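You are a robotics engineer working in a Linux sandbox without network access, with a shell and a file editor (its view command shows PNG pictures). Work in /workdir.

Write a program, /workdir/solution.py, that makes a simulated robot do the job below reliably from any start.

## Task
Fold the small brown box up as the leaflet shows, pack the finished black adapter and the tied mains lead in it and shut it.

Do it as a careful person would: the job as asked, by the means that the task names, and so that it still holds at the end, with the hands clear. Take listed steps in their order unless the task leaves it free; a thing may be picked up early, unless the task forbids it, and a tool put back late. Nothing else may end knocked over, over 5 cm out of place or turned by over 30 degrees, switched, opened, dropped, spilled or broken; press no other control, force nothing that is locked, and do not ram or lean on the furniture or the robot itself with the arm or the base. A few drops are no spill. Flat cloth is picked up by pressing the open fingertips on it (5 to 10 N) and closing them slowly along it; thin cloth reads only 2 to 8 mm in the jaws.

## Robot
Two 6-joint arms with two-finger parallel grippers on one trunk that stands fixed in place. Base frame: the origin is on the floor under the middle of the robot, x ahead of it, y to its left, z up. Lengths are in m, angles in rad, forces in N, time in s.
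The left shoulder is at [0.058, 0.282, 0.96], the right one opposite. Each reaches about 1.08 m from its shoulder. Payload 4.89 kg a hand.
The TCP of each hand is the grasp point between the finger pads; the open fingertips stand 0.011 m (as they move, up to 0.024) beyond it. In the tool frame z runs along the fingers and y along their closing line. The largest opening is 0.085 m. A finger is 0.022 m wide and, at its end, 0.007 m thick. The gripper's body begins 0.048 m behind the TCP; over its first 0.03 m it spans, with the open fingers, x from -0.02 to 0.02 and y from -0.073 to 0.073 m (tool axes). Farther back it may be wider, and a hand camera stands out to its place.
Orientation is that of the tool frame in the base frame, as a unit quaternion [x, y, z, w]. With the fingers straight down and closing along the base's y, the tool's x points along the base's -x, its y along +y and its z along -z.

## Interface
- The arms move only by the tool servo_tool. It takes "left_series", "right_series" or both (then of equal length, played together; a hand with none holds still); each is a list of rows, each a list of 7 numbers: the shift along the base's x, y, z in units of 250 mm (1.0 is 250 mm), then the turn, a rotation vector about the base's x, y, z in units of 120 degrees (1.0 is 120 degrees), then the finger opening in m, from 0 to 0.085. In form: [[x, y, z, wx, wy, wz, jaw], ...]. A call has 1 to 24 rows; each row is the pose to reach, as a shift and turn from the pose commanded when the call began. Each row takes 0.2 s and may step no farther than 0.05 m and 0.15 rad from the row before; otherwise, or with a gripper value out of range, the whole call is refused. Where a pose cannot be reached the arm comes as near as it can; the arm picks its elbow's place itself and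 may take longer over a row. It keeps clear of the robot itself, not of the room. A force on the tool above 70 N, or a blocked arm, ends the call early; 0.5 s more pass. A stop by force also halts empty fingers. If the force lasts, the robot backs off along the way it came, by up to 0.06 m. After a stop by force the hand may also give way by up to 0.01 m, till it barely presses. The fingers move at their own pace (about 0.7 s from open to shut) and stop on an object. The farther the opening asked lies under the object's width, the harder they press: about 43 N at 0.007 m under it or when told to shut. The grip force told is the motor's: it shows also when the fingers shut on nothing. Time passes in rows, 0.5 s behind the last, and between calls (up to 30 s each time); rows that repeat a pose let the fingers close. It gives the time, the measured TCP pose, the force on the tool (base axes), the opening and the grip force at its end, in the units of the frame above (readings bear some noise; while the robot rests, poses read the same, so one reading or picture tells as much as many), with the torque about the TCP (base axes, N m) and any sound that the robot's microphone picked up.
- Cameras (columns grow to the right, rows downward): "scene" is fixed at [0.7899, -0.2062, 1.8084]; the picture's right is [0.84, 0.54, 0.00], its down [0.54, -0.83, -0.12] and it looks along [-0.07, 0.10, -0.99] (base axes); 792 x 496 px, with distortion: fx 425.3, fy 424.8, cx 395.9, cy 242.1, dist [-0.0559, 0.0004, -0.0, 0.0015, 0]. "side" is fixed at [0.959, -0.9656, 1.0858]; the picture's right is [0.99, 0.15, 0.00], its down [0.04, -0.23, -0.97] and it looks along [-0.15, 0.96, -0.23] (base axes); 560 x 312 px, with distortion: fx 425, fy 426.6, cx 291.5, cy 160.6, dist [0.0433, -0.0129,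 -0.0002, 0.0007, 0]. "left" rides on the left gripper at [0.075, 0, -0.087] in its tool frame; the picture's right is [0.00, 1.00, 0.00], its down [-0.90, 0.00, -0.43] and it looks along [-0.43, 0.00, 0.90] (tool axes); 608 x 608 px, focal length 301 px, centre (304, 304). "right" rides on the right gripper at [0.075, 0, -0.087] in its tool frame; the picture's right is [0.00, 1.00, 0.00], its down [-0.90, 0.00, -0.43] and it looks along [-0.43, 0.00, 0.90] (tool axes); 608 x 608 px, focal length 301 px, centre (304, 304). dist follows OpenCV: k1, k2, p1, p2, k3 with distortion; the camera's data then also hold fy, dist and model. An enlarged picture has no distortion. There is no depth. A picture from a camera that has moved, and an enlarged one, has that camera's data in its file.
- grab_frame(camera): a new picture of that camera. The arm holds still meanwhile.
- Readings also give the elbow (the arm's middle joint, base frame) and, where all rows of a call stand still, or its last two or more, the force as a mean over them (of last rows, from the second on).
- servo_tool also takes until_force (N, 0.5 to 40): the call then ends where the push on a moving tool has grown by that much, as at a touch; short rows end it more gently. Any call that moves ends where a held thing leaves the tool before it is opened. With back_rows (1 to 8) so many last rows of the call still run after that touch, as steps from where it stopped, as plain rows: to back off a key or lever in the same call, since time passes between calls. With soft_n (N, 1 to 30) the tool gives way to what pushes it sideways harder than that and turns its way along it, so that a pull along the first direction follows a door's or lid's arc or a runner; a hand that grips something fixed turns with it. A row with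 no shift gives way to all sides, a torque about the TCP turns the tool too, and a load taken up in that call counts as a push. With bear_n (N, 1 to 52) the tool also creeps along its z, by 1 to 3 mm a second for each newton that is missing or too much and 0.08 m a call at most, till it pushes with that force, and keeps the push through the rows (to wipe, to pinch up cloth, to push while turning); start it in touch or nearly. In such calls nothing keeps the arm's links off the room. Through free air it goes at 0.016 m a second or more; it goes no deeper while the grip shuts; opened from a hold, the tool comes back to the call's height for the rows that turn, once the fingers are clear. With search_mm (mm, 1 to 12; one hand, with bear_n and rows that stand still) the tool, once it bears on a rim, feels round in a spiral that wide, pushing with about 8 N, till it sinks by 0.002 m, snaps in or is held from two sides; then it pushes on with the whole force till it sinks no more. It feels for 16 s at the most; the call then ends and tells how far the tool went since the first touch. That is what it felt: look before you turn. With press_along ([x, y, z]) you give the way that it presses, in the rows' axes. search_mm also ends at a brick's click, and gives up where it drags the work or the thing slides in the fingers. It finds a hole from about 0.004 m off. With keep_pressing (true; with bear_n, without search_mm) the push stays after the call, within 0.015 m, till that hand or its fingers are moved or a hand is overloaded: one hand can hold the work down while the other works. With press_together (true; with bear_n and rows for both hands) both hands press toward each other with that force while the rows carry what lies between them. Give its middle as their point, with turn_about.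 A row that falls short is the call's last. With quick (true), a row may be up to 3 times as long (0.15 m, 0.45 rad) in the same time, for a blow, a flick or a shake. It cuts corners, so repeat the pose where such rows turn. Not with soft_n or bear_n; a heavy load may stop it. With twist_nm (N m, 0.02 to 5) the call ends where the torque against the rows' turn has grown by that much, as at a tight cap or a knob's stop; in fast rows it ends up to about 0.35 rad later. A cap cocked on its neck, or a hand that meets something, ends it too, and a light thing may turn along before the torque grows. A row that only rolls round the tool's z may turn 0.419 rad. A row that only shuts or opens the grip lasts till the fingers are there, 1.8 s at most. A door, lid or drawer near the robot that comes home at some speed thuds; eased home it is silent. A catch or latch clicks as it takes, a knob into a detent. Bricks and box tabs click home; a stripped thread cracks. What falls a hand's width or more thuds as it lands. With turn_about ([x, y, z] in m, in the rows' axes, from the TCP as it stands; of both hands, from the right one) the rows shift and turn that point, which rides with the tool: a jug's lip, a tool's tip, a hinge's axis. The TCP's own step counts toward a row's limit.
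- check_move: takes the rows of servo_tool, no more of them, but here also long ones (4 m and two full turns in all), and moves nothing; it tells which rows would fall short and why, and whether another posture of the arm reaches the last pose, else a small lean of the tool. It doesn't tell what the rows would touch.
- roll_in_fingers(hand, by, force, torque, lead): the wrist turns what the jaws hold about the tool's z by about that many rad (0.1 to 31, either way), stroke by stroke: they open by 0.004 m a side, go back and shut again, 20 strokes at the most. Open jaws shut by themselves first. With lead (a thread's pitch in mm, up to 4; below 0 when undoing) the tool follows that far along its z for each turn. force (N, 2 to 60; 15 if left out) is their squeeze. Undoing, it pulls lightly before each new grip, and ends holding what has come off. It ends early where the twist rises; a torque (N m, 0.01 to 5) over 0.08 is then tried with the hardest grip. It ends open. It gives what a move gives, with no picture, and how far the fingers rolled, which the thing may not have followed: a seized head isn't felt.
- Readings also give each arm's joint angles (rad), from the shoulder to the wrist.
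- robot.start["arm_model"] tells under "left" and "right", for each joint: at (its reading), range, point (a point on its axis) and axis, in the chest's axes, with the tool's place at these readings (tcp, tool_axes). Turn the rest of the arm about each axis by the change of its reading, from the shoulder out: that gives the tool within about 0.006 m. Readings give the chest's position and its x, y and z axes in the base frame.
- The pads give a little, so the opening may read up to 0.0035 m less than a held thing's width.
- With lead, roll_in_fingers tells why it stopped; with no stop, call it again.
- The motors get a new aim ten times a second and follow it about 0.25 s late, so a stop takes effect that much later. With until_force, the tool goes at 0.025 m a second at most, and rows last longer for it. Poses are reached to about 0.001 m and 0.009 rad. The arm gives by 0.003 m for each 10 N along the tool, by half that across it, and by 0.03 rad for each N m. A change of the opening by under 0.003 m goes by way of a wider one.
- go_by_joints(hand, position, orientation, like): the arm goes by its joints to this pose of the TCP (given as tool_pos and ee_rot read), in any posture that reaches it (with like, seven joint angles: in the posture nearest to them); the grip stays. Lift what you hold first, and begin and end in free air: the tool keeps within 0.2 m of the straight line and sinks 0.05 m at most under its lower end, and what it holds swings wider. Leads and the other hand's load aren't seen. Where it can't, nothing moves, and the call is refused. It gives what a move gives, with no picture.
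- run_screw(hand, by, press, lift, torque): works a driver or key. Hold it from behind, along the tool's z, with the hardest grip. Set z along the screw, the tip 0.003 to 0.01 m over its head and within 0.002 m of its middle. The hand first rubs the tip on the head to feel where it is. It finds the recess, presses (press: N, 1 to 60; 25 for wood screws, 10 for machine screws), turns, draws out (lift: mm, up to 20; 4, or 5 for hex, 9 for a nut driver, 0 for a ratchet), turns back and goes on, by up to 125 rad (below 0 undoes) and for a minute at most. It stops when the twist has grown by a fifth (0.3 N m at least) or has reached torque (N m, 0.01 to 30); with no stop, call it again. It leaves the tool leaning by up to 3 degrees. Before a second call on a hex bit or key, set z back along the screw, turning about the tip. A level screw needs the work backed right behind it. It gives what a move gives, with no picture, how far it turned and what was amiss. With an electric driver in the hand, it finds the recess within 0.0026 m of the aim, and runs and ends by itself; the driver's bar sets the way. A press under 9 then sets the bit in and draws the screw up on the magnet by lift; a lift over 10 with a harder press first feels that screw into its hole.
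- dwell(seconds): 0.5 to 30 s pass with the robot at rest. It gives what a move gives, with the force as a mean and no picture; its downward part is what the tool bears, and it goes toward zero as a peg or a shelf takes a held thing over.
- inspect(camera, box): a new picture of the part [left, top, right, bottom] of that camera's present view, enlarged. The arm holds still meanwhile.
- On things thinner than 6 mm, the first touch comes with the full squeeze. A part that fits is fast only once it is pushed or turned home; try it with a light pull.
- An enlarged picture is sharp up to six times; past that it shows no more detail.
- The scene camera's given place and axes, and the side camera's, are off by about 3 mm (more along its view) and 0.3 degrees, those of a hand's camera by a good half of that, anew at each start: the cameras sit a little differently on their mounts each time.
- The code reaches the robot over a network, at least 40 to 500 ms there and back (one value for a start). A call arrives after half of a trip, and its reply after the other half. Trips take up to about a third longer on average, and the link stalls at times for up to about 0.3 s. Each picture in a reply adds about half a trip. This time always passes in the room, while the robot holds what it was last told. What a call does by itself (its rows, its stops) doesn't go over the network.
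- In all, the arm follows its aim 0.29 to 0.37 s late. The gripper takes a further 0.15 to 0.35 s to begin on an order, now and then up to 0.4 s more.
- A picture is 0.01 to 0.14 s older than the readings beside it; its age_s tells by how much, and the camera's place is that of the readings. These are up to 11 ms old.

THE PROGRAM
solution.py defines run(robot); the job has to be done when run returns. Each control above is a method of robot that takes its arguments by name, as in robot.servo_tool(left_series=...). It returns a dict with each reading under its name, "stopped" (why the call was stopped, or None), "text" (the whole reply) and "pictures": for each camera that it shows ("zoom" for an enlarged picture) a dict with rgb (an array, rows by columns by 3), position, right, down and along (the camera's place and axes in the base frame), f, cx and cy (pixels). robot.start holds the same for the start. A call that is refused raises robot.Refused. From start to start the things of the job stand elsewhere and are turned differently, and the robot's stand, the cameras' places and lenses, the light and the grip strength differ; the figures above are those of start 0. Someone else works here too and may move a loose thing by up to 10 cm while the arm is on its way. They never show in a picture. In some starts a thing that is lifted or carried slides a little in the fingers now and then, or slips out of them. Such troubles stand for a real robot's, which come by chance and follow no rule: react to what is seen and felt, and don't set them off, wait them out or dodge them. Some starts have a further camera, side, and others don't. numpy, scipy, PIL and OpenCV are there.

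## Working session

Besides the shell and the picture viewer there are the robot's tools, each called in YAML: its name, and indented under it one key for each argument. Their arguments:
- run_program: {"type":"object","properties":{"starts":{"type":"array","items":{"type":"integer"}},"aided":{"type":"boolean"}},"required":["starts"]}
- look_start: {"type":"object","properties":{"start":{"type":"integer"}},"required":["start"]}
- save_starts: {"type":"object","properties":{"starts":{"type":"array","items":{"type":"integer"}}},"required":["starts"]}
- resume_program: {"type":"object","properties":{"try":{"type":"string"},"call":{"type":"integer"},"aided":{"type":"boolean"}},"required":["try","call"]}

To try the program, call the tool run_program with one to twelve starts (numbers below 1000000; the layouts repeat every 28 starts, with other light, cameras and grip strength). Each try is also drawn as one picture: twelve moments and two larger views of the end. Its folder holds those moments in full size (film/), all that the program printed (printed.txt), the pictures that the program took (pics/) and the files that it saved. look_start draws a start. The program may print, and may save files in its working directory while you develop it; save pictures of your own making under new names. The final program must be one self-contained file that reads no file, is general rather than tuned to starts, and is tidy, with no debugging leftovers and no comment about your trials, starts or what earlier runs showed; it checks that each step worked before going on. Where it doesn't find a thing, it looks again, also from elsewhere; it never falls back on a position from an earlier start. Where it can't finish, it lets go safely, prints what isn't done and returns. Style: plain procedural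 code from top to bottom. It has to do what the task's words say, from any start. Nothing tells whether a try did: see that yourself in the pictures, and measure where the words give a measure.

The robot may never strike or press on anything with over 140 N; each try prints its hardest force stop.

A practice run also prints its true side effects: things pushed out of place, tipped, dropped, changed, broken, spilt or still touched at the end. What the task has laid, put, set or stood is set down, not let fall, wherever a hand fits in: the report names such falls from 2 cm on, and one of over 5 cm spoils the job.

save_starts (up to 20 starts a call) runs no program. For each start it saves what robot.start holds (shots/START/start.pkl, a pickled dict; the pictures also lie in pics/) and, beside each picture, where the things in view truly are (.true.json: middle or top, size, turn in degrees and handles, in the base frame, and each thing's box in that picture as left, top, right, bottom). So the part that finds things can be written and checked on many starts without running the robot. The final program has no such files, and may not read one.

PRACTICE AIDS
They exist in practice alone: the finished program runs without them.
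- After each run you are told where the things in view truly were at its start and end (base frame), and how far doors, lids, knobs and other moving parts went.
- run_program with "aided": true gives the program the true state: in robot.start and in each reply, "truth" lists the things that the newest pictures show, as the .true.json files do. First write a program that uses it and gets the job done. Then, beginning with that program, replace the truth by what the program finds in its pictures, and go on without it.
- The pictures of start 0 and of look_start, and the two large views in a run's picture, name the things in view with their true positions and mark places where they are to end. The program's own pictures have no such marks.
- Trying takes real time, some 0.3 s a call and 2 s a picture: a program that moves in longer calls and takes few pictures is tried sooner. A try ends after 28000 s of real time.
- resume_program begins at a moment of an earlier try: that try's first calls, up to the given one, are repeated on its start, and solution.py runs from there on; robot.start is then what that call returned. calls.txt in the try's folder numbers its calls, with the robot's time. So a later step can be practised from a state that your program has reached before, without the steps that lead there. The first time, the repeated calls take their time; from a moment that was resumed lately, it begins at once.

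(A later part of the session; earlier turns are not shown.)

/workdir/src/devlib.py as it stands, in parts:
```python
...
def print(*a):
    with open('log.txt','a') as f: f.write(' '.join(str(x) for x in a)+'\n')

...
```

```bash
cd /workdir && cat parts/30_motion.py parts/40_vision.py
```

```text
# ---------------------------------------------------------------- moving

ROW_STEP, ROW_TURN, ROWS_A_CALL = 42.0, 8.3, 24


def measured_pose(hand):
    frame = shift(*np.multiply(job.reading[f"{hand}_tool_pos"], 1000))
    frame[:3, :3] = Rotation.from_quat(job.reading[f"{hand}_ee_rot"]).as_matrix()
    return frame, float(np.clip(job.reading[f"{hand}_gripper_width"] * 1000, 0, 85))


def force_on(hand):
    return np.array(job.reading[f"{hand}_contact_force"])


def between(first, second, share):
    frame = turn_by_vector(share * turn_between(first, second)) @ first
    frame[:3, 3] = first[:3, 3] + share * (second[:3, 3] - first[:3, 3])
    return frame


def cut_into_rows(paths, step):
    """Rows {hand: pose} that take the hands through their paths, pose by pose together."""
    rows, last = [], {hand: job.aim[hand] for hand in paths}
    for index in range(max(map(len, paths.values()))):
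        goal = {hand: path[min(index, len(path) - 1)] for hand, path in paths.items()}
        count = 1 + int(max(max(np.linalg.norm((goal[hand][0] - last[hand][0])[:3, 3]) / step,
                                np.linalg.norm(turn_between(last[hand][0], goal[hand][0])) / ROW_TURN)
                            for hand in paths))
        rows += [{hand: (between(last[hand][0], goal[hand][0], (part + 1) / count), goal[hand][1])
                  for hand in paths} for part in range(count)]
        last = goal
    return rows


def servo_row(origin, pose):
    return [*((pose[0] - origin[0])[:3, 3] / 250).tolist(),
            *(turn_between(origin[0], pose[0]) / 120).tolist(), float(pose[1]) / 1000]


def follow(paths, step=ROW_STEP, rest=0, carrying=False, **options):
    """Take one or both hands through lists of poses. Gives why the move was stopped, or None.

    Card that leaves the jaws is no reason to stop; a thing that is being carried is."""
    rows = cut_into_rows(paths, step)
    rows += rows[-1:] * rest
    while rows:
        batch = rows[:ROWS_A_CALL]
        series = {f"{hand}_series": [servo_row(job.aim[hand], row[hand]) for row in batch] for hand in paths}
        job.reading = job.robot.servo_tool(**series, **options)
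        job.clicked |= "click" in job.reading["text"]
        stopped = job.reading["stopped"]
        if not stopped:
            job.aim.update(batch[-1])
            rows = rows[len(batch):]
            continue
        number = re.search(r"row (\d+)", stopped)
        done = min(int(number[1]), len(batch)) if number else len(batch)
        for hand in paths:
            job.aim[hand] = with_jaw(measured_pose(hand), batch[done - 1][hand][1])
        if carrying or "left the tool" not in stopped:
            return stopped
        rows = rows[done - 1:] if done > 1 else rows[1:]
    return None


def move(hand, *poses, **options):
    return follow({hand: poses}, **options)


def wait(seconds):
    job.reading = job.robot.dwell(seconds=seconds)


def lean_and_roll(hand, pose):
    """A pose's lean as a rotation vector, and its camera's heading on the wrist's own range."""
    along = pose[0][:3, 2]
    lean = np.array([*polar(np.degrees(np.arccos(np.clip(-along[2], -1, 1))), heading(-along) + 90), 0])
    camera = heading((turn_by_vector(-lean) @ pose[0])[:, 0])
    wrist = carry(pose[0], (0, 0, -WRIST_TO_TCP))
    homeward = 180 + heading(wrist - job.shoulder[hand])
    homeward += np.sign(job.shoulder[hand][1]) * heading((np.hypot(*(wrist - job.shoulder[hand])[:2]), WRIST_ASIDE))
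    return np.r_[lean, homeward + wrap(camera - homeward)]


def route(hand, goal, height, aside):
    """Up to a height over the bench, across with a bow to one side, and down to the goal."""
    start = job.aim[hand]
    tips = [np.maximum(tip_of(pose), (-np.inf, -np.inf, job.bench[2, 3] + height)) for pose in (start, goal)]
    turns = [lean_and_roll(hand, pose) for pose in (start, goal)]
    count = 1 + int(max(np.linalg.norm(tips[1] - tips[0]) / ROW_STEP, np.linalg.norm(aside) / 15,
                        np.linalg.norm(turns[1] - turns[0]) / (ROW_TURN - 0.5)))
    path = [raised(start, tips[0][2] - tip_of(start)[2])]
    for share in np.arange(1, count + 1) / count:
        *lean, camera = turns[0] + share * (turns[1] - turns[0])
        tip = tips[0] + share * (tips[1] - tips[0]) + np.sin(np.pi * share) * aside
        path.append(hand_pose(shift(*tip) @ turn_by_vector(lean), (0, 0, 0), camera, jaw=goal[1]))
    return path + [goal]


def first_with_room(choices, room_of, wanted):
    """The first of some choices that has the room wanted, else the roomiest; and its room."""
    best = (None, -np.inf)
    for choice in choices:
        room = room_of(choice)
        if room >= wanted:
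            return choice, room
        if room > best[1]:
            best = choice, room
    return best


def travel(hand, goal, height=None, **options):
    """Take a hand through free air, round the other arm and the leaflet, to a pose."""
    height = box_top() + 35 if height is None else height
    other = measured_pose(OTHER[hand])
    bows = [(0, 0, 0), (0, 0, 80)] + [(*polar(size, angle), rise) for size, rise in ((70, 0), (150, 40), (250, 100))
                                      for angle in range(0, 360, 45)]
    wanted = min(15, room_for(hand, [job.aim[hand], goal], other) - 8)
    path, _ = first_with_room((route(hand, goal, height, np.array(bow)) for bow in bows),
                              lambda path: room_for(hand, path[1:-2] or path, other), wanted)
    stopped = follow({hand: path}, rest=1, **options)
    measured, (aim, jaw) = measured_pose(hand)[0], job.aim[hand]
    job.aim[hand] = between(aim, measured, 0.4 if np.linalg.norm((measured - aim)[:3, 3]) < 3 else 1), jaw
    return stopped


def box_top():
    return max(outline[:, 2].max() for outline in panel_outlines(np.eye(4), job.angles))


# ---------------------------------------------------------------- pictures

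USUAL_BENCH_HEIGHT = 740.0  # only where the search begins; the height is then measured
BENCH_LENGTH = 916.0
ROWS_ABOVE_FINGERS = 325


def make_view(camera, picture):
    """A picture with its camera's frame, its brown parts, and the parts that no arm hides."""
    frame = np.eye(4)
    frame[:3] = np.array([picture["right"], picture["down"], picture["along"],
                          np.multiply(picture["position"], 1000)]).T
    rgb = picture["rgb"].astype(np.float32)
    red, green, blue = np.moveaxis(cv2.GaussianBlur(rgb, (0, 0), 0.7), 2, 0)
    view = SimpleNamespace(
        camera=camera, frame=frame, rgb=rgb, warmth=red - blue, tint=(red - blue) / (red + blue + 20),
        focal=np.array([picture["f"], picture.get("fy", picture["f"])]),
        centre=np.array([picture["cx"], picture["cy"]]) - 0.5,
        distortion=picture.get("dist", np.zeros(5)), free=np.ones(rgb.shape[:2], np.uint8))
    view.brown = ((view.tint > 0.085) & (red > green)).astype(np.uint8)
    for hand in HANDS:
        if hand == camera:
            view.free[ROWS_ABOVE_FINGERS:] = 0
            continue
        for sphere in arm_shape(hand, measured_pose(hand))[0]:
            shell = sphere[:3] + (sphere[3] + 6) * BALL
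            if carry(np.linalg.inv(frame), shell)[:, 2].min() > 20:
                paint(view.free, cv2.convexHull(project(view, shell).astype(np.float32))[:, 0], 0)
    return view


BALL = np.array([(*polar(np.cos(rise), angle), np.sin(rise))
                 for rise in (-1.2, -0.6, 0, 0.6, 1.2) for angle in range(0, 360, 30)])


def look(camera):
    return make_view(camera, job.robot.grab_frame(camera=camera)["pictures"][camera])


def project(view, points):
    local = carry(np.linalg.inv(view.frame @ job.mount_error[view.camera]), points)
    x, y = np.moveaxis(local[..., :2] / np.maximum(local[..., 2:], 1), -1, 0)
    k1, k2, p1, p2, _ = view.distortion
    square = np.minimum(x * x + y * y, 2)
    gain = 1 + k1 * square + k2 * square ** 2
    bent = np.stack([x * gain + 2 * p1 * x * y + p2 * (square + 2 * x * x),
                     y * gain + 2 * p2 * x * y + p1 * (square + 2 * y * y)], axis=-1)
    return bent * view.focal + view.centre


def paint(image, polygon, value):
    cv2.fillPoly(image, [np.round(polygon.clip(-9999, 9999) * 16).astype(np.int32)], value, shift=4)


def sample(image, pixels):
    return cv2.remap(image.astype(np.float32), pixels.astype(np.float32), None, cv2.INTER_LINEAR)


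def grid(x0, x1, y0, y1, cell):
    """Points of a frame's plane; rows run along y, columns along x."""
    return lifted(np.dstack(np.meshgrid(np.arange(x0, x1, cell), np.arange(y0, y1, cell))), 0)


def from_above(views, images, points):
    """The mean of what the views show at some points, and whether any of them shows each."""
    total = weight = 0
    for view, image in zip(views, images):
        pixels = project(view, points)
        shown = sample(view.free, pixels) > 0.99
        total, weight = total + sample(image, pixels) * shown, weight + shown
    return (total / np.maximum(weight, 1)).astype(np.float32), weight > 0


# ---------------------------------------------------------------- finding the box

def search_blank(views, height):
    """The flat blank's frame, roughly, and the share of it that is seen."""
    cell = 5.0
    points = grid(-200, 1500, -1300, 1300, cell) + (0, 0, height)
    brown, shown = from_above(views, [view.brown for view in views], points)
    size = int(600 / cell) + 1
    best = (-np.inf, None)
    for yaw in range(0, 360, 4):
        blank = turn("z", yaw) @ shift(y=-BLANK_MIDDLE)
        shape = np.zeros((size, size), np.float32)
        for outline in panel_outlines(blank, {}):
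            paint(shape, outline[:, :2] / cell * 0.985 + size // 2, 1)
        ring = cv2.dilate(shape, np.ones((9, 9))) - shape
        score = (cv2.filter2D((2 * brown - 1) * shown, -1, shape)
                 - cv2.filter2D(brown, -1, ring)) / shape.sum()
        if score.max() > best[0]:
            best = score.max(), shift(*points.reshape(-1, 3)[score.argmax()]) @ blank
    return best[1], best[0]


def silhouette(view, box, angles):
    mask = np.zeros(view.free.shape, np.uint8)
    for outline in panel_outlines(box, angles):
        paint(mask, project(view, outline), 1)
    return mask


def match_edges(view, box, angles, reach):
    """Pair points on the box's expected outline with the card's edges in a picture.

    Gives the points (box frame), the outline's normals, the pixels found, and how many were sought."""
    frames, points, tangents, thickness = panel_frames(angles), [], [], []
    for name, outline in zip(PANELS, panel_outlines(np.eye(4), angles)):
        for start, end in zip(outline, np.roll(outline, -1, axis=0)):
            length = np.linalg.norm(end - start)
            for distance in np.arange(3, length - 2, 4):
                points.append(start + (end - start) * distance / length)
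                tangents.append((end - start) / length)
                thickness.append(frames[name][:3, 2] * CARD / 2)
    points, thickness = np.array(points), np.array(thickness)
    pixels = project(view, carry(box, points))
    normals = (project(view, carry(box, points + tangents)) - pixels)[:, ::-1] * (1, -1)
    normals /= np.linalg.norm(normals, axis=1, keepdims=True) + 1e-9
    probes = pixels[:, None] + normals[:, None] * np.array([-5, -2.5, 2.5, 5])[:, None]
    outward = sample(silhouette(view, box, angles), probes) @ (0.5, 0.5, -0.5, -0.5)
    keep = (abs(outward) > 0.95) & (sample(view.free, probes).min(axis=1) > 0.99)
    normals *= np.sign(outward)[:, None]
    outer_face = np.sign(((project(view, carry(box, points + thickness)) - pixels) * normals).sum(axis=1))
    points += thickness * outer_face[:, None]
    pixels = project(view, carry(box, points))
    steps = np.arange(-reach - 2, reach + 2.01, 0.25)
    rays = pixels[:, None] + normals[:, None] * steps[:, None]
    fall = -ndimage.gaussian_filter1d(sample(view.warmth, rays), 3, order=1, mode="nearest") * 4
    fall *= sample(view.brown, rays + 3 * normals[:, None]) < 0.5
    offsets = steps[fall.argmax(axis=1)]
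    found = keep & (fall.max(axis=1) > 4) & (abs(offsets) <= reach)
    return points[found], normals[found], (pixels + normals * offsets[:, None])[found], keep.sum()


def fit_box(views, box, angles, reaches=(10, 5, 2.5), free_height=False, calibrate=False):
    """Refine the box's frame on its outline, with the cameras' mounts too if asked.

    Gives the frame and the share of the outline that agrees with it."""
    cameras = sorted({view.camera for view in views}) if calibrate else []

    def moved(values):
        for camera, error in zip(cameras, values[4:].reshape(-1, 6)):
            scale = 1 if camera in HANDS else 2
            job.mount_error[camera] = shift(*error[:3] * 1.7 * scale) @ turn_by_vector(error[3:] * 0.17 * scale)
        return box @ placed(*values[:3], values[3] * free_height)

    def misses(values):
        frame = moved(values)
        return np.concatenate([((project(view, carry(frame, points)) - pixels) * normals).sum(axis=1)
                               for view, (points, normals, pixels, _) in zip(views, matches)])

    def costs(values):
        miss = misses(values)
        return np.r_[miss / (1 + (4 * miss / reach) ** 2) ** 0.4, values[:4] / 100, values[4:]]

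    values = np.zeros(4 + 6 * len(cameras))
    for reach in reaches:
        matches = [match_edges(view, moved(values), angles, reach) for view in views]
        values = least_squares(costs, values, method="lm", diff_step=None, max_nfev=400).x
    sought = sum(match[3] for match in matches)
    return moved(values), (abs(misses(values)) < 1.5).sum() / max(sought, 60)


# ---------------------------------------------------------------- finding the bench and the leaflet

def strongest_line(points, weights, headings, lowest, highest):
    """The line that gathers the most weight: its length, its normal's heading, its distance."""
    lines = []
    for angle in headings:
        sums, edges = np.histogram(points @ polar(1, angle), np.arange(lowest, highest, 2.0), weights=weights)
        sums = ndimage.gaussian_filter1d(sums, 1.2)
        lines.append((sums.max(), angle, edges[sums.argmax()] + 1))
    return max(lines)


def find_bench(views):
    """Find the bench by its thin brown rim, and the foot of the leaflet on it."""
    middle = shift(*carry(job.box, (0, BLANK_MIDDLE, 0)))
    plane = grid(-750, 750, -750, 750, 2.5)
    light, shown = from_above(views, [view.rgb.min(axis=2) for view in views], carry(middle, plane))
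    tint, _ = from_above(views, [view.tint for view in views], carry(middle, plane))
    blank = np.zeros(shown.shape, np.uint8)
    for outline in panel_outlines(np.linalg.inv(middle) @ job.box, {}):
        paint(blank, (outline[:, :2] + 750) / 2.5, 1)
    usable = ndimage.binary_erosion(shown & (blank == 0), iterations=3)

    rim = np.minimum(cv2.morphologyEx(tint, cv2.MORPH_TOPHAT, np.ones((7, 7))) * 10, 1) * usable
    spots, weights = plane[rim > 0.3][:, :2], rim[rim > 0.3]
    length, yaw, front = strongest_line(spots, weights, np.arange(-75, 75, 0.25), -270, -20)
    job.bench = middle @ turn("z", yaw) @ shift(front)
    inside = abs(spots @ polar(1, yaw) - front - 250) < 230
    ends = [strongest_line(spots[inside], weights[inside], [yaw + 90], *span)
            for span in ((-720, -260), (260, 720))]
    clearer_end = max(ends)[2]
    job.bench = job.bench @ shift(y=clearer_end - np.sign(clearer_end) * BENCH_LENGTH / 2)

    rise = np.dstack(np.gradient(cv2.GaussianBlur(light, (0, 0), 1))[::-1]) @ polar(1, yaw) * usable
    spots = carry(np.linalg.inv(job.bench) @ middle, plane[rise > 10])[:, :2]
    width, yaw, depth = strongest_line(spots, rise[rise > 10] / 20, np.arange(-15, 15, 0.5), 300, 440)
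    along = spots[abs(spots @ polar(1, yaw) - depth) < 3] @ polar(1, yaw + 90)
    centres = np.arange(-250, 250, 5)
    counts = (abs(along - centres[:, None]) < LEAFLET_WIDTH / 2).sum(axis=1)
    job.leaflet = job.bench @ turn("z", yaw) @ shift(depth, centres[counts >= counts.max() - 2].mean())
    return min(length / 2, max(ends)[0], width) > 25
```

```bash
cd /workdir && cat dev.py b.sh lg.sh off.py mont.py; cat solution.py | sed -n '/^def run/,/^# dev/p' | head -120
```

```text
import pickle,traceback,builtins,time
np.set_printoptions(precision=1,suppress=True,linewidth=200)
def log(*a):
    with open('log.txt','a') as f: f.write(' '.join(('%.2f'%x if isinstance(x,float) else str(x)) for x in a)+'\n')
print=log
AB={'left side':'LS','right side':'RS','left front ear':'LF','right front ear':'RF','left back ear':'LB','right back ear':'RB','front wall':'FW','wall top':'WT','inner wall':'IW','back wall':'BW','lid':'LID','left lid wing':'LW','right lid wing':'RW','lid flap':'FL'}
TR={}; OA={}
def upd(r):
    for t in r.get('truth',[]): TR[t['name'].replace('small brown box ','')]=t
def dangs():
    o=[]
    for n,a in AB.items():
        if n in TR and abs(TR[n]['now']-OA.get(a,0))>=1: OA[a]=TR[n]['now']; o.append('%s=%.0f'%(a,OA[a]))
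    return ' '.join(o)
class Spy:
    def __init__(s,r): s.r=r; s.start=r.start; s.Refused=r.Refused; s.n=0; upd(r.start)
    def __getattr__(s,k):
        def f(**kw):
            r=getattr(s.r,k)(**kw); s.n+=1; upd(r)
            st=[x for x in traceback.extract_stack()[:-1] if x.name not in('follow','move','<lambda>','look','wait','<listcomp>')][-2:]
            where='>'.join(x.name for x in st)
            if k in('grab_frame','inspect'):
                pickle.dump(dict(pic={c:{a:b for a,b in p.items()} for c,p in r['pictures'].items()},job={a:b for a,b in job.__dict__.items() if a!='robot'},truth=dict(TR),where=where),open('p%03d.pkl'%s.n,'wb'))
                log('   .',s.n,where,'pic',kw['camera'],dangs())
            elif k!='check_move':
                ex=' | '.join(l for l in r['text'].split('\n') if not l.startswith(('t:','left_','right_','chest','left joints','right joints','stops so')))[:170]
                o=''
                for h in HANDS:
                    if h+'_series' in kw:
                        old=job.reading; job.reading=r; I=np.linalg.inv(job.box)
                        o+=' %s %s F%s j%.1f'%(h[0],carry(I,tip_of(measured_pose(h))),I[:3,:3]@force_on(h),measured_pose(h)[1]); job.reading=old
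                log('   !' if ex else '   .',s.n,'%.0f'%r['t'],where,re.sub(r' +',' ',o),dangs(),ex)
            return r
        return f
_run=run
def run(robot):
    try: _run(Spy(robot))
    except Exception: log(traceback.format_exc())
#!/bin/bash
# dev build: parts 1-8 + given run + spy
cat parts/[1-8]*.py ${1:--} dev.py > solution.py; python3 -m py_compile solution.py
#!/bin/bash
d=$(ls -d /workdir/runs/$1* | sort -t/ -k4 -n | tail -1); date +%T; echo $d; cat $(find $d -name log.txt)
import glob,time,sys,pickle
from lay import truth,start
exec(compile(''.join(open(f).read() for f in sorted(glob.glob('parts/[1-8]*.py'))),'sol','exec'))
np.set_printoptions(precision=1,suppress=True,linewidth=200)
def setup(i):
    s=start(i); job.reading=s; job.mount_error={c:np.eye(4) for c in('left','right','scene')}
    job.shoulder={h:(np.array(s['arm_model'][h]['point'][0])+s['chest position'])*1000 for h in HANDS}
    return s
import sys,glob,cv2,numpy as np
# usage: mont.py pattern cols width [first:last] [run]
pat,cols,w=sys.argv[1],int(sys.argv[2]),int(sys.argv[3])
d=sorted(glob.glob('runs/'+(sys.argv[5] if len(sys.argv)>5 else '')+'*'),key=lambda s:int(s[5:].split('_')[0]))[-1]
fs=[f for f in sorted(glob.glob(d+'/'+pat)) if '/pics/000_' not in f]
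if len(sys.argv)>4: fs=eval('fs['+sys.argv[4]+']') if ':' in sys.argv[4] else [fs[int(i)] for i in sys.argv[4].split(',')]
ims=[]
for f in fs:
    im=cv2.imread(f)
    if 'zoom' in f and im.shape[1]>im.shape[0]: c=(im.shape[1]-int(im.shape[0]*1.25))//2; im=im[:,c:-c]
    im=cv2.resize(im,(w,im.shape[0]*w//im.shape[1]),interpolation=cv2.INTER_AREA)
    im=(255*(im/255)**0.8).astype('u1')
    cv2.putText(im,f.split('/')[-1][:-4],(3,15),0,0.5,(0,255,255),1); ims.append(im)
rows=[]
for i in range(0,len(ims),cols):
    r=ims[i:i+cols]; h=max(x.shape[0] for x in r); o=np.zeros((h,w*cols,3),'u1')
    for k,x in enumerate(r): o[:x.shape[0],k*w:k*w+w]=x
    rows.append(o)
cv2.imwrite('v/m.png',np.vstack(rows)); print(d,len(ims))
def run(robot):
    job.robot,job.reading,job.clicked,job.angles=robot,robot.start,False,{}
    job.mount_error={c:np.eye(4) for c in('left','right','scene')}
    job.shoulder={h:(np.array(robot.start['arm_model'][h]['point'][0])+robot.start['chest position'])*1000 for h in HANDS}
    job.aim={h:measured_pose(h) for h in HANDS}
    vs=[make_view(c,robot.start['pictures'][c]) for c in('scene','left','right')]
    box,sc=search_blank(vs,740); job.box,q=fit_box(vs,box,{},free_height=True,calibrate=True); find_bench(vs[:1])
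    sg={'left':1,'right':-1}
    def tb(): t=TR['small brown box']; return t['centre'],t['yaw']
    for h in HANDS: travel(h,hand_pose(job.bench,(215,220*sg[h],350),180,jaw=85),200)
    for c in('left','right','scene'): look(c)
    # reach model against check_move
    rng=np.random.default_rng(0); n=0
    while n<40:
        h='right'; p=hand_pose(np.eye(4),(rng.uniform(230,420),rng.uniform(-700,-150),rng.uniform(745,830)),rng.choice([0,90,180,270]))
        if rng.random()<.5: p=hand_pose(shift(*tip_of(job.aim['left'])),rng.uniform(-130,130,3)*[1,1,.3]+[0,-60,0],180)
        path=route(h,p,200,np.zeros(3)); path=path[::max(1,len(path)//20+1)]+[p]; r0=room_for(h,[p],job.aim['left']); r1=room_for(h,path,job.aim['left'])
        if not -30<r0<40 or r1<r0-1 or room_at_back(arm_shape(h,p)[0])<40: continue
        n+=1; r=robot.check_move(right_series=[servo_row(job.aim[h],q) for q in path]); log('chk %.0f own %.0f'%(r0,arm_shape(h,p)[1]),r['text'][:150].replace('\n',' '))
    u,v,_=within(job.bench,job.box@shift(y=52))
    for h in HANDS: travel(h,hand_pose(job.bench,(u+50,v+130*sg[h],240),180),200)
    for c in('left','right'): look(c)
    for h in HANDS: travel(h,hand_pose(job.bench,(u,v+130*sg[h],240),90*sg[h]),200)
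    for c in('left','right'): look(c)
    for h,n in(('left','tied mains lead'),('right','finished black adapter')):
        t=TR[n]; f=placed(t['centre'][0]*1000,t['centre'][1]*1000,t['yaw']+90*(h=='right'),job.box[2,3])
        p=max([hand_pose(f@turn('z',c),(-30,0,130),0,jaw=85) for c in(0,180)],key=lambda p:room_for(h,[p],job.aim[OTHER[h]]))
        travel(h,p,130); look(h)
    look('scene'); log('before',tb())
    h='right'; mid=job.box@shift(y=30); cam=heading(job.bench[:,0])-heading(mid[:,0])+180
    d=job.bench[:3,:3]@[-20,0,0]
    P=lambda z,k=0,a=0:hand_pose(shift(*d*k)@mid,(0,0,z),cam+a,jaw=80)
    travel('left',hand_pose(job.bench,(215,300,250),180,jaw=85),200)
    travel(h,P(12),100); look(h); move(h,P(-8),until_force=4); move(h,raised(job.aim[h],-3),rest=2); log(tb())
    z=carry(np.linalg.inv(job.box),tip_of(job.aim[h]))[2]
    move(h,P(z,1),step=5); log('shifted',tb())
    move(h,P(z,1,-5),P(z,1,-10),P(z,1,-15)); log('turned',tb(),job.reading['right_ft_torque'])
    move(h,P(50,1,-15))

import pickle,traceback,builtins,time
np.set_printoptions(precision=1,suppress=True,linewidth=200)
def log(*a):
    with open('log.txt','a') as f: f.write(' '.join(('%.2f'%x if isinstance(x,float) else str(x)) for x in a)+'\n')
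print=log
AB={'left side':'LS','right side':'RS','left front ear':'LF','right front ear':'RF','left back ear':'LB','right back ear':'RB','front wall':'FW','wall top':'WT','inner wall':'IW','back wall':'BW','lid':'LID','left lid wing':'LW','right lid wing':'RW','lid flap':'FL'}
TR={}; OA={}
def upd(r):
    for t in r.get('truth',[]): TR[t['name'].replace('small brown box ','')]=t
def dangs():
    o=[]
    for n,a in AB.items():
        if n in TR and abs(TR[n]['now']-OA.get(a,0))>=1: OA[a]=TR[n]['now']; o.append('%s=%.0f'%(a,OA[a]))
    return ' '.join(o)
class Spy:
    def __init__(s,r): s.r=r; s.start=r.start; s.Refused=r.Refused; s.n=0; upd(r.start)
    def __getattr__(s,k):
        def f(**kw):
            r=getattr(s.r,k)(**kw); s.n+=1; upd(r)
            st=[x for x in traceback.extract_stack()[:-1] if x.name not in('follow','move','<lambda>','look','wait','<listcomp>')][-2:]
            where='>'.join(x.name for x in st)
            if k in('grab_frame','inspect'):
                pickle.dump(dict(pic={c:{a:b for a,b in p.items()} for c,p in r['pictures'].items()},job={a:b for a,b in job.__dict__.items() if a!='robot'},truth=dict(TR),where=where),open('p%03d.pkl'%s.n,'wb'))
                log('   .',s.n,where,'pic',kw['camera'],dangs())
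            elif k!='check_move':
                ex=' | '.join(l for l in r['text'].split('\n') if not l.startswith(('t:','left_','right_','chest','left joints','right joints','stops so')))[:170]
                o=''
                for h in HANDS:
                    if h+'_series' in kw:
                        old=job.reading; job.reading=r; I=np.linalg.inv(job.box)
                        o+=' %s %s F%s j%.1f'%(h[0],carry(I,tip_of(measured_pose(h))),I[:3,:3]@force_on(h),measured_pose(h)[1]); job.reading=old
                log('   !' if ex else '   .',s.n,'%.0f'%r['t'],where,re.sub(r' +',' ',o),dangs(),ex)
            return r
        return f
_run=run
def run(robot):
    try: _run(Spy(robot))
    except Exception: log(traceback.format_exc())
```

```bash
cd /workdir && cat src/devlib.py; python3 - <<'E'
import ast
src=open('src/prim1.py').read(); t=ast.parse(src); last={}
for n in t.body:
    if isinstance(n,ast.FunctionDef): last[n.name]=n
    else: print(ast.get_source_segment(src,n))
for k,n in last.items(): print(ast.get_source_segment(src,n))
E
```

```text
import numpy as np, cv2, pickle
from scipy.spatial.transform import Rotation as Rot
np.set_printoptions(precision=1,suppress=True,linewidth=200)
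D=np.radians
class S: pass
def init(robot):
    S.robot=robot; S.last=robot.start; S.cmd={}
    for h in('left','right'): sync(h, S.last[h+'_gripper_width'])
    S.T={}
    upd(robot.start)
def upd(r):
    if 'truth' in r: S.T={t['name'].replace('small brown box ',''):t for t in r['truth']}
def boxframe():
    b=S.T['small brown box']; c=np.array(b['centre']); a=D(b['yaw'])
    M={'lid':(0,176.7),'lid flap':(0,259.2),'inner wall':(0,-150.2),'front wall':(0,-90),'back wall':(0,90.3)}
    A=[(0,0)];B=[c[:2]]
    for n,p in {'left side':(-86,0),'right side':(86,0),'back wall':(0,62.2),'front wall':(0,-62.2)}.items():
        if n in S.T: A.append(p);B.append(S.T[n]['pivot'][:2])
    for n,p in M.items():
        if n in S.T and S.T[n]['centre'][2]<0.743 and abs(S.T[n]['now'])<2: A.append(p);B.append(S.T[n]['centre'][:2])
    A=np.array(A)/1000;B=np.array(B)
    za=A@[1,1j];zb=B@[1,1j]
    if len(A)>2: a=np.angle(((zb-zb.mean())*np.conj(za-za.mean())).sum())
    o=zb.mean()-za.mean()*np.exp(1j*a)
    S.O=np.array([o.real,o.imag,0.74]); S.R=Rot.from_euler('z',a)
    print('box',S.O*1000,round(np.degrees(a),2),'tilt',b['tilt'])
def meas(h): return np.array(S.last[h+'_tool_pos']),Rot.from_quat(S.last[h+'_ee_rot'])
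def sync(h,jaw=None):
    p,r=meas(h); S.cmd[h]=(p,r,float(np.clip(S.cmd[h][2] if jaw is None else jaw,0,0.085)))
def ext(jaw): return 0.011+(np.sqrt(57.15**2-(jaw*500-4.9)**2)-43.0)/1000*0.93
def orient(cam,lean_dir=0,lean=0):
    r=Rot.from_euler('z',cam-180,degrees=True)*Rot.from_quat([0,1,0,0])
    return Rot.from_rotvec(D(lean)*np.array([-np.sin(D(lean_dir)),np.cos(D(lean_dir)),0]))*r
def P(x,y,z,o,jaw=0,at=(0,0,0)):
    """box-frame mm; fingertip centre (+at, tool mm) goes there"""
    r=S.R*o; jaw/=1000
    return (S.O+S.R.apply(np.array([x,y,z])/1000)-r.apply(np.array(at)/1000+[0,0,ext(jaw)]),r,jaw)
def PL(x,y,z,o,jaw=0):
    """z is that of the lowest tip corner"""
    m=o.as_matrix(); return P(x,y,z+abs(m[2,0])*11+abs(m[2,1])*(7+jaw/2),o,jaw)
def tip(h):
    p,r=meas(h); return S.R.inv().apply(p+r.apply([0,0,ext(S.last[h+'_gripper_width'])])-S.O)*1000
def force(h): return S.R.inv().apply(S.last[h+'_contact_force'])
def lerp(a,b,t): return (a[0]+(b[0]-a[0])*t,Rot.from_rotvec((b[1]*a[1].inv()).as_rotvec()*t)*a[1],a[2]+(b[2]-a[2])*t)
def move(left=None,right=None,step=0.04,turn=0.14,hold=0,v=False,**kw):
    W={h:(w if isinstance(w,list) else [w]) for h,w in(('left',left),('right',right)) if w is not None}
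    n=max(len(w) for w in W.values()); rows={h:[] for h in W}; cur={h:S.cmd[h] for h in W}
    for i in range(n):
        nx={h:W[h][min(i,len(W[h])-1)] for h in W}
        k=int(max(1,*[np.ceil(max(np.linalg.norm(nx[h][0]-cur[h][0])/step,(nx[h][1]*cur[h][1].inv()).magnitude()/turn)) for h in W]))
        for h in W: rows[h]+=[lerp(cur[h],nx[h],(j+1)/k)[:2]+(nx[h][2],) for j in range(k)]
        cur=nx
    for h in W: rows[h]+=[rows[h][-1]]*hold
    N=len(next(iter(rows.values())))
    i=-24
    while i+24<N:
        i+=24
        a={h+'_series':[[float(x) for x in np.r_[(p-S.cmd[h][0])/0.25,(r*S.cmd[h][1].inv()).as_rotvec()/D(120),j]] for p,r,j in rows[h][i:i+24]] for h in W}
        r=S.robot.servo_tool(**a,**kw); S.last=r; upd(r)
        for h in W: S.cmd[h]=rows[h][i:i+24][-1]
        ex=[l for l in r['text'].split('\n') if not l.startswith(('t:','left_','right_','chest','left joints','right joints'))]
        if ex: print('  !',' | '.join(ex)[:400])
        if r['stopped'] or 'bear_n' in kw or 'soft_n' in kw:
            for h in W: sync(h)
            if r['stopped'] and 'held thing left' in r['stopped']:
                i+=int(r['stopped'].split('row ')[1].split()[0].strip(':'))-1-24; continue
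            if r['stopped']: break
    if v:
        for h in W: print('  ',v,h[0],'tip',tip(h),'F',force(h),'j',round(r[h+'_gripper_width']*1000,1),dangs())
    return r
AB={'left side':'LS','right side':'RS','left front ear':'LF','right front ear':'RF','left back ear':'LB','right back ear':'RB','front wall':'FW','wall top':'WT','inner wall':'IW','back wall':'BW','lid':'LID','left lid wing':'LW','right lid wing':'RW','lid flap':'FL'}
def angs(): return ' '.join(f"{a}={S.T[n]['now']:.0f}" for n,a in AB.items() if n in S.T and abs(S.T[n]['now'])>0.5)
def look(cam='scene'):
    r=S.robot.grab_frame(camera=cam); upd(r); return r['pictures'][cam]
def proj(c,p):
    d=np.asarray(p)-c['position']; z=d@c['along']; return np.stack([d@c['right']/z*c['f']+c['cx'],d@c['down']/z*c['f']+c['cy']],-1)
def zoom(cam,p=(0,0,30),rad=150):
    if not hasattr(S,'cams'): S.cams={}
    if cam not in S.cams or cam in('left','right'): S.cams[cam]=look(cam)
    c=S.cams[cam]; w=S.O+S.R.apply(np.array(p)/1000); u=proj(c,w); s=rad/1000*c['f']/((w-c['position'])@c['along'])
    H,Wd=c['rgb'].shape[:2]
    r=S.robot.inspect(camera=cam,box=[int(max(0,u[0]-s)),int(max(0,u[1]-s)),int(min(Wd,u[0]+s)),int(min(H,u[1]+s))]); upd(r); return r['pictures']['zoom']
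def dwell(s):
    r=S.robot.dwell(seconds=s); S.last=r; upd(r)
def print(*a):
    with open('log.txt','a') as f: f.write(' '.join(str(x) for x in a)+'\n')

def dangs():
    a=angs().split(); o=getattr(S,'oa',[]); S.oa=a
    return ' '.join([x for x in a if x not in o]+[x.split('=')[0]+'=0' for x in o if x.split('=')[0] not in [y.split('=')[0] for y in a]])
class Fail(Exception): pass
def hold(h,x,y,o,z0=90):
    move(**{h:[PL(x,y,z0,o),PL(x,y,8,o)]})
    move(**{h:PL(x,y,-7,o)},step=0.004,v='hold')
def up(h,dz=0.03,resync=False):
    p,r,j=S.cmd[h]; move(**{h:[(p+[0,0,0.012],r,j),(p+[0,0,dz],r,j)]},hold=2*resync)
    if resync: sync(h)
def side(h,s,Y,hold_s,amax=160):
    o=orient(180)
    move(**{h:[P(s*160,Y,90,o),P(s*160,Y,6,o)]})
    def arc(a,R=54.3): return P(s*(97+R*np.cos(D(a))),Y,0.3+R*np.sin(D(a)),o)
    move(**{h:[P(s*160,Y,0.4,o)]*2+[arc(0)]},step=0.003,v='preload')
    move(**{h:[arc(a) for a in (2,5,9,14,20,26,32,38,44,50,56,62)]+[arc(70,48)]},v='70')
    move(**{h:[arc(a,42) for a in (80,90,100,110,120,130,140,150,amax)]},v='over')
    dwell(hold_s)
    move(**{h:[arc(a,42) for a in (140,120,100,80,60)]+[P(s*125,Y,90,o)]},v='rel')
def ear(h,s,e,amax,hold_s,cam0=None):
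    if cam0 is None: cam0=180-90*s*e
    def Q(a,j,z=30,lean=3,dx=0):
        T=Rot.from_rotvec([0,s*D(lean),0])*Rot.from_euler('z',s*e*a,degrees=True)
        p=np.array([s*(86+dx),e*60,0.75])+T.apply([0,e*38,z])
        return P(*p,T*orient(cam0),j)
    move(**{h:[Q(0,60,90,dx=12),Q(0,60,75,dx=12),Q(0,60,dx=12)]})
    move(**{h:[Q(0,40,dx=8),Q(0,20,dx=4),Q(0,2.5),Q(0,2.5)]},v='grip')
    move(**{h:[Q(a,2.5) for a in np.linspace(0,amax,22)[1:]]},v='over')
    if hold_s: dwell(hold_s)
    move(**{h:[Q(a,2.5) for a in np.linspace(amax,96,10)[1:]]+[Q(96,2.5,lean=-1)]*2+[Q(96,24,lean=-1)]*3+[Q(96,24,90,lean=-1)]},v='rel')
def front1(h):
    scoop(h,edge_pose(0,-120.4,270,270),57.9)
    E=edge_pose(0,-63,270,270)
    move(**{h:[E(a,R,40) for a,R in ((28,88),(35,84),(42,75),(52,62),(62,50),(75,46),(90,46))]},v='90')
    dwell(5)
    move(**{h:[E(60,46,40),E(20,115,40)]},v='rel')
def front2(h):
    def O(l): return orient(180,270,l)
    def C(z,l,j,y=-63): return P(0,y,z,O(l),j,at=(0,-j/2,0))    # pad corner of the outer finger
    move(**{h:C(36,60,50,-180)},v='spun')
    move(**{h:[C(36,60,50,-120),C(44,60,50,-85),C(48,60,50)]},step=0.015,v='up')
    for z,l,j in ((47,40,50),(44,25,48),(38,12,44),(28,0,36),(25,0,24),(25,0,14),(25,0,9),(25,0,6),(23,0,6),(21,0,6),(19,0,6)):
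        move(**{h:C(z,l,j)},step=0.004,hold=1,v=j)
        if force(h)[2]>25: break
    zoom('side',(0,-50,40),130)
    move(**{h:[S.cmd[h][:2]+(S.cmd[h][2]+0.02,)]*3},v='open')
    up(h,0.07); print(angs())
def edge_pose(px,py,out,cam):
    u=np.array([np.cos(D(out)),np.sin(D(out))]); sg=-11 if (cam-out)%360==0 else 11
    def E(a,R,l=0,dz=0):
        d=R*np.cos(D(a)); return P(px+u[0]*d,py+u[1]*d,0.3+dz+R*np.sin(D(a)),orient(cam,out,l),0,at=(sg,0,0))
    return E
def scoop(h,E,R,z0=90):
    r=R-2
    move(**{h:[E(0,R+8,dz=z0),E(0,R+8,dz=6)]})
    move(**{h:[E(0,R+6,-2,-0.3)]*2+[E(0,r,-2,-0.6)]},step=0.003,v='preload')
    u=S.R.inv().apply(E(0,R+1)[0]-E(0,R)[0])*1000
    for k in range(4):
        f=force(h); net=f@u-0.7*max(0,f[2])
        if net>4: break
        r-=min(2,(6-net)/2.5); move(**{h:E(0,r,-2,-0.6)},v='more')
    move(**{h:[E(a,r,-2,-0.8) for a in (2,6,12,20,28,34)]},v='lift1')
    move(**{h:[E(0,R+2,0,26),E(0,R+4,0,12),E(0,R+3,0,0.5),E(0,R+3,0,0.5)]},v='back')
    move(**{h:[E(8,r+1,0,-6.5)]+[E(a,r+1,l,-7) for a,l in ((12,2),(18,5),(25,8),(32,10),(40,10))]},v='lift2')
    move(**{h:[E(46,r-8,10),E(55,r-12,10)]},v='under')
def overfold(h,px,py,out,cam,R,amax,hold_s):
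    E=edge_pose(px,py,out,cam); scoop(h,E,R); r=R-14
    move(**{h:[E(65,r,8),E(75,r,5),E(85,r,2)]+[E(a,r,0,dz=1.2) for a in list(range(100,amax,12))+[amax]]},v='over')
    dwell(hold_s); print('   held',dangs(),force(h))
    move(**{h:[E(a,r) for a in range(amax-15,55,-18)]+[E(55,r,dz=55)]},v='rel')
def need(n,lo,hi):
    if not lo<=S.T[n]['now']<=hi: print('FAIL',n,angs()); raise Fail()
def front3(h):
    def O(l): return orient(180,270,l)
    def C(z,l,j,y=-63): return P(0,y,z,O(l),j,at=(0,-j/2,0))
    def G(z,j,w): return P(0,-63+w/2,z,O(0),j)
    move(**{h:[C(22,0,32),C(15,0,29),C(9,0,27)]},step=0.004,hold=1,v='low')
    move(**{h:[G(9,18,22),G(9,12,19),G(9.5,6,15),G(10,0,11),G(10,0,7),G(10,0,6)]},hold=3,v='shut')
    print(S.last[h+'_gripper_force'])
    move(**{h:[G(10,6,6.4)]*3},v='ease')
    move(**{h:[G(8,6,6.4),G(6,6,6.4),G(4,6,6.4)]},v='down')
    move(**{h:[G(6,20,6.4)]*3},v='open')
    up(h,0.07); print(angs())
def back1(h):
    scoop(h,edge_pose(0,235.4,90,90),49.1)
    E=edge_pose(0,63,90,90)
    move(**{h:[E(a,R,l) for a,R,l in ((12,194,35),(20,195,40),(28,196,40))]},v='28')
    move(**{h:[E(a,197,40) for a in (36,45)]},v='45')
    move(**{h:[E(a,197,30) for a in (55,65,75,85,92)]},v='92')
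    move(**{h:[E(a,197,30) for a in (98,104)]},v='104')
    move(**{h:[E(a,197,40) for a in (90,75,60,45,35)]+[E(35,250,40)]},v='rel')
def pack(h,name,y,zg,w):
    t=S.T[name]; c=S.R.inv().apply(np.array(t['centre'])-S.O)*1000; yaw=t['yaw']-S.R.as_euler('xyz',degrees=True)[2]
    if t['size'][0]<t['size'][1]: yaw+=90
    cam=(yaw+90)%180-90+180; o=orient(cam); print(name,c,cam)
    move(**{h:[P(c[0],c[1],130,o,85),P(c[0],c[1],70,o,85),P(c[0],c[1],zg,o,85)]},v='at')
    move(**{h:[P(c[0],c[1],zg,o,w)[:2]+(0,)]*5},v='grip')
    p=lambda *a: P(*a,w)[:2]+(0,)
    move(**{h:[p(c[0],c[1],zg+90,o),p(0,y,zg+90,orient(180))]},hold=3,v='above')
    move(**{h:[p(0,y,zg+8,orient(180))]},step=0.015,v='in')
    move(**{h:[p(0,y,zg-3,orient(180))]},step=0.002,until_force=6,v='down')
    move(**{h:[S.cmd[h][:2]+(S.last[h+'_gripper_width']+0.008,)]*3},v='open'); up(h,0.11)
def shut(b,f):
    def F(y,z,l=35): return P(0,y,z,orient(270,270,l),0,at=(-11,0,0))
    def K(a,j,d=25):
        T=Rot.from_euler('x',a,degrees=True); p=np.array([0,62.2,0.75])+T.apply([0,173.2+d*np.cos(D(73)),d*np.sin(D(73))])
        return P(*p,T*orient(180,90,17),j)
    move(**{b:[K(3,40,110),K(3,40,70),K(3,40)],f:[F(-90,100),F(-75,45),F(-64,45)]})
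    move(**{b:[K(3,2.5)]*4},v='pinch')
    move(**{b:[K(a,2.5) for a in range(8,51,7)]+[K(50,25)]*3+[K(50,25,60)]},v='raised')
    def B(y,z,l): return P(0,y,z,orient(90,90,l),0,at=(-11,0,0))
    def A(a,R,l=40): return B(63+R*np.cos(D(a)),R*np.sin(D(a)),l)
    def L(a,s,l=35): return B(62.2-s*np.sin(D(a))+0.75*np.cos(D(a)),56.75+s*np.cos(D(a))+0.75*np.sin(D(a)),l)
    move(**{b:[B(290,150,20),B(270,30,40),B(245,18,40),A(7,156)]},v='under')
    move(**{b:[A(a,156) for a in range(15,60,10)]+[A(65,150),A(75,142),A(83,136),L(0,76)]},v='BW')
    move(**{b:[L(a,76) for a in range(6,63,8)]},v='62'); zoom('side',(0,0,60),160)
    move(**{f:[F(-85,55),F(-85,72),F(-78,90),F(-66,87),F(-57,80),F(-49.5,77.5)]},v='flap'); zoom('side',(0,0,60),160)
    move(**{b:[L(64,76),L(66,76),L(68,76),L(70,76),L(70,76)],f:[F(-50.5,76),F(-51.5,75),F(-52.5,74),F(-54,74),F(-70,74)]},v='enter')
    move(**{f:F(-110,90)})
    for a in (76,82,87,90,92): move(**{b:L(a,76)},step=0.004,v=a)
    dwell(3); up(b,0.05); print(dangs()); dwell(10); print(dangs()); zoom('side',(0,0,60),160)
    move(**{b:[B(-50,90,0),B(-50,62,0)]}); move(**{b:B(-50,52,0)},step=0.003,v='press'); dwell(10); up(b,0.05); print(dangs()); dwell(20); print(dangs())
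```

View /workdir/start0/pics/000_scene.png

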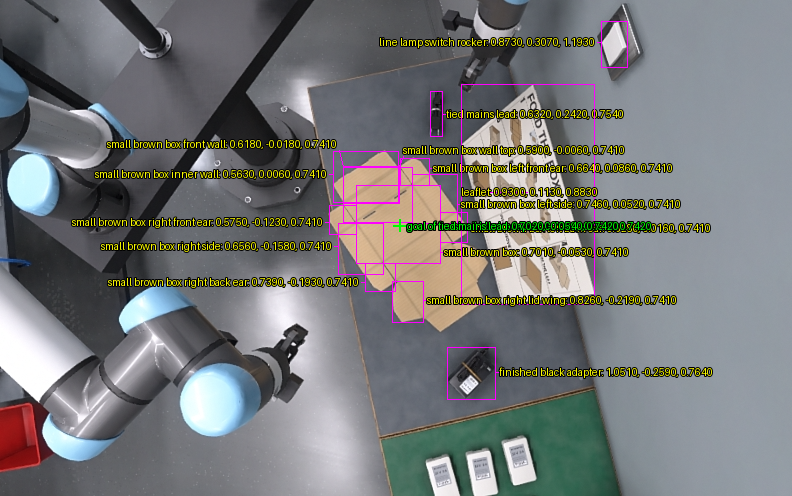

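```bash
cd /workdir && ls v runs; cat lay.py t1.py t2.py
```

```text
runs:
003_start0
004_start14
005_start14
006_start14
007_start14
008_start14
009_start14
010_start14
011_start14
012_start14
013_start14
014_start14
015_start14
016_start14
017_start14
018_start14
019_start14
020_start14
020_start42
020_start70
021_start14
022_start14
023_start14
024_start14
025_start14
026_start16
026_start2
026_start26
026_start3
026_start8
026_start9

v:
all0.png
all1.png
bench.pkl
lay.png
leaf.png
leaf2.png
m.png
rect.png
things.png
import json,glob,pickle,numpy as np,cv2
def truth(i):
    T={}
    for f in glob.glob(f'shots/{i}/pics/*.true.json'):
        for t in json.load(open(f))['things']: T[t['name']]=t
    return T
def start(i): return pickle.load(open(f'shots/{i}/start.pkl','rb'))
def proj(c,P):
    d=P-c['position']; z=d@c['along']; x=d@c['right']/z; y=d@c['down']/z
    if 'dist' in c:
        k1,k2,p1,p2,k3=c['dist']; r=x*x+y*y; s=1+k1*r+k2*r*r
        x,y=x*s+2*p1*x*y+p2*(r+2*x*x),y*s+p1*(r+2*y*y)+2*p2*x*y
    return x*c['f']+c['cx'],y*c.get('fy',c['f'])+c['cy']
if __name__=='__main__':
    ims=[]
    for i in range(28):
        T=truth(i); c=start(i)['pictures']['scene']; b=T['small brown box']['centre']; sq=i in(6,7,8,11,13,14,17,18); L=T.get('leaflet') or truth(i+28).get('leaflet') or dict(yaw=-90.001 if sq else -45.001,centre=[b[0]+(.27 if sq else .19),b[1]+(0 if sq else .19)]); a=np.radians(L['yaw']+90); u=np.array([np.cos(a),np.sin(a)]); v=np.array([-u[1],u[0]]); o=np.array(L['centre'][:2])
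        S=300; V,U=np.meshgrid(np.arange(.6,-.6,-1/S),np.arange(.15,-.6,-1/S))
        P=np.dstack([o[0]+U*u[0]+V*v[0],o[1]+U*u[1]+V*v[1],0*U+.74]); x,y=proj(c,P)
        im=cv2.remap(c['rgb'][...,::-1].copy(),x.astype('f4'),y.astype('f4'),cv2.INTER_LINEAR); cv2.putText(im,str(i),(3,20),0,.7,(0,0,255),2); ims.append(im)
        f=lambda p:np.round([(np.array(p[:2])-o)@u*1000,(np.array(p[:2])-o)@v*1000]).astype(int).tolist()
        g=lambda n:(f(T[n]['centre']),round(T[n]['yaw']-L['yaw']-90)) if n in T else None
        print(i,'leaf',L['centre'][:2],L['yaw']+90,'box',g('small brown box'),'ad',g('finished black adapter'),'ld',g('tied mains lead'),'L',f([.06,.42]),'R',f([.06,-.42]))
    cv2.imwrite('v/lay.png',np.vstack([np.hstack(ims[k:k+4]) for k in range(0,28,4)]))
from off import *
ims=[];out={}
for i in range(40):
    s=setup(i); t=time.time(); b=truth(i)['small brown box']
    vs=[make_view(c,s['pictures'][c]) for c in('scene','left','right')]
    box,sc=search_blank(vs,740); box,q=fit_box(vs,box,{},free_height=True,calibrate=True); job.box=box
    ok=find_bench(vs[:1])
    print(i,'bench %.1f %d'%(heading(job.bench[:,0]),job.bench[:3,3]@job.bench[:3,0]),round(job.bench[:3,3]@job.bench[:3,1]),np.array(within(job.bench,job.leaflet)),[carry(np.linalg.inv(F),np.array(truth(i)[n]['centre'])*1000)[:2] for n,F in(('leaflet',job.leaflet),('line lamp switch rocker',job.bench)) if n in truth(i)],ok)
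    out[i]=dict(job.__dict__)
pickle.dump(out,open('v/bench.pkl','wb'))
from off import *
B=pickle.load(open('v/bench.pkl','rb'))
def edge(box,name,along,cam,a,R,lean=0,rise=0):
    x,z=polar(R,a); return hand_pose(box@PANELS[name][1],(x,along,z+rise),cam,lean,0,0,(-11 if cam==0 else 11,0))
def fork(box,s,e,flip,a,j=2.5):
    return hand_pose(box@shift(86*s,60*e)@turn('y',3*s)@turn('z',s*e*a),(0,38*e,30),90+flip,jaw=j)
def holdp(box,end,y,cam,lean=40): return hand_pose(box,(0,y,4),cam,lean,90*end)
def ops(box,hand):
    R={}
    def best(name,opts):
        r=[(min(room_for(hand[e],ps,hp),room_for(hand[-e],[hp])),hand[e][0]) for e,ps,hp in opts]; R[name]=max(r)
    far=1 if box[:3,0]@job.bench[:3,0]>0 else -1
    for s,sn in((far,'F'),(-far,'N')):
        n='right' if s>0 else 'left'
        best(sn+'s',[(e,[edge(box,n+' side',s*e*10,c,*k) for k in((0,64),(0,64,0,90),(32,55,10),(160,42))],holdp(box,-e,-45*e,90+90*far)) for e in(1,-1) for c in(0,180)])
        for E in(1,-1): best(sn+'e%+d'%E,[(e,[fork(box,s,E,f,a,j) for a,j in((0,60),(75,2),(150,2))],holdp(box,-e,-45*e if E==e else -165*e,90+90*far)) for e in(1,-1) for f in(0,180)])
        best(sn+'w',[(e,[edge(box,n+' wing',s*194,c,*k) for k in((0,57),(0,57,0,90),(32,48,10),(155,35))],holdp(box,-e,188-38*e,90+90*far,30)) for e in(1,-1) for c in(0,180)])
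    best('fw',[(-1,[edge(box,'front wall',0,0,*k) for k in((0,124),(0,124,0,90),(90,46,40))]+[hand_pose(box,(0,y,z),c,l,-90,50) for y,z,l in((-130,58,60),(-50,70,60),(-60,10,0),(-60,90,0))],holdp(box,1,45,90+90*far)) for c in(0,180)])
    best('bw',[(1,[edge(box,'back wall',0,0,*k) for k in((0,230),(0,230,0,90),(28,196,40),(100,197,30))],holdp(box,-1,0,-90,20))])
    best('sh',[(1,[hand_pose(box,(0,-10,90),90,35,90)],hand_pose(box,(0,-60,72),-90,35,-90))])
    return R
if __name__=='__main__':
  for i in map(int,sys.argv[1:]):
    job.__dict__.update(B[i]); rev=job.box[:3,0]@job.bench[:3,0]<0; hand={1:'right',-1:'left'} if rev else {1:'left',-1:'right'}
    for u in(160,200):
      for v in(-80,0,80,160):
        box=job.bench@placed(u,v,180*rev)@shift(y=-BLANK_MIDDLE)
        print(i,u,v,' '.join(f'{k}:{r[1]}{r[0]:.0f}' for k,r in ops(box,hand).items()))
```

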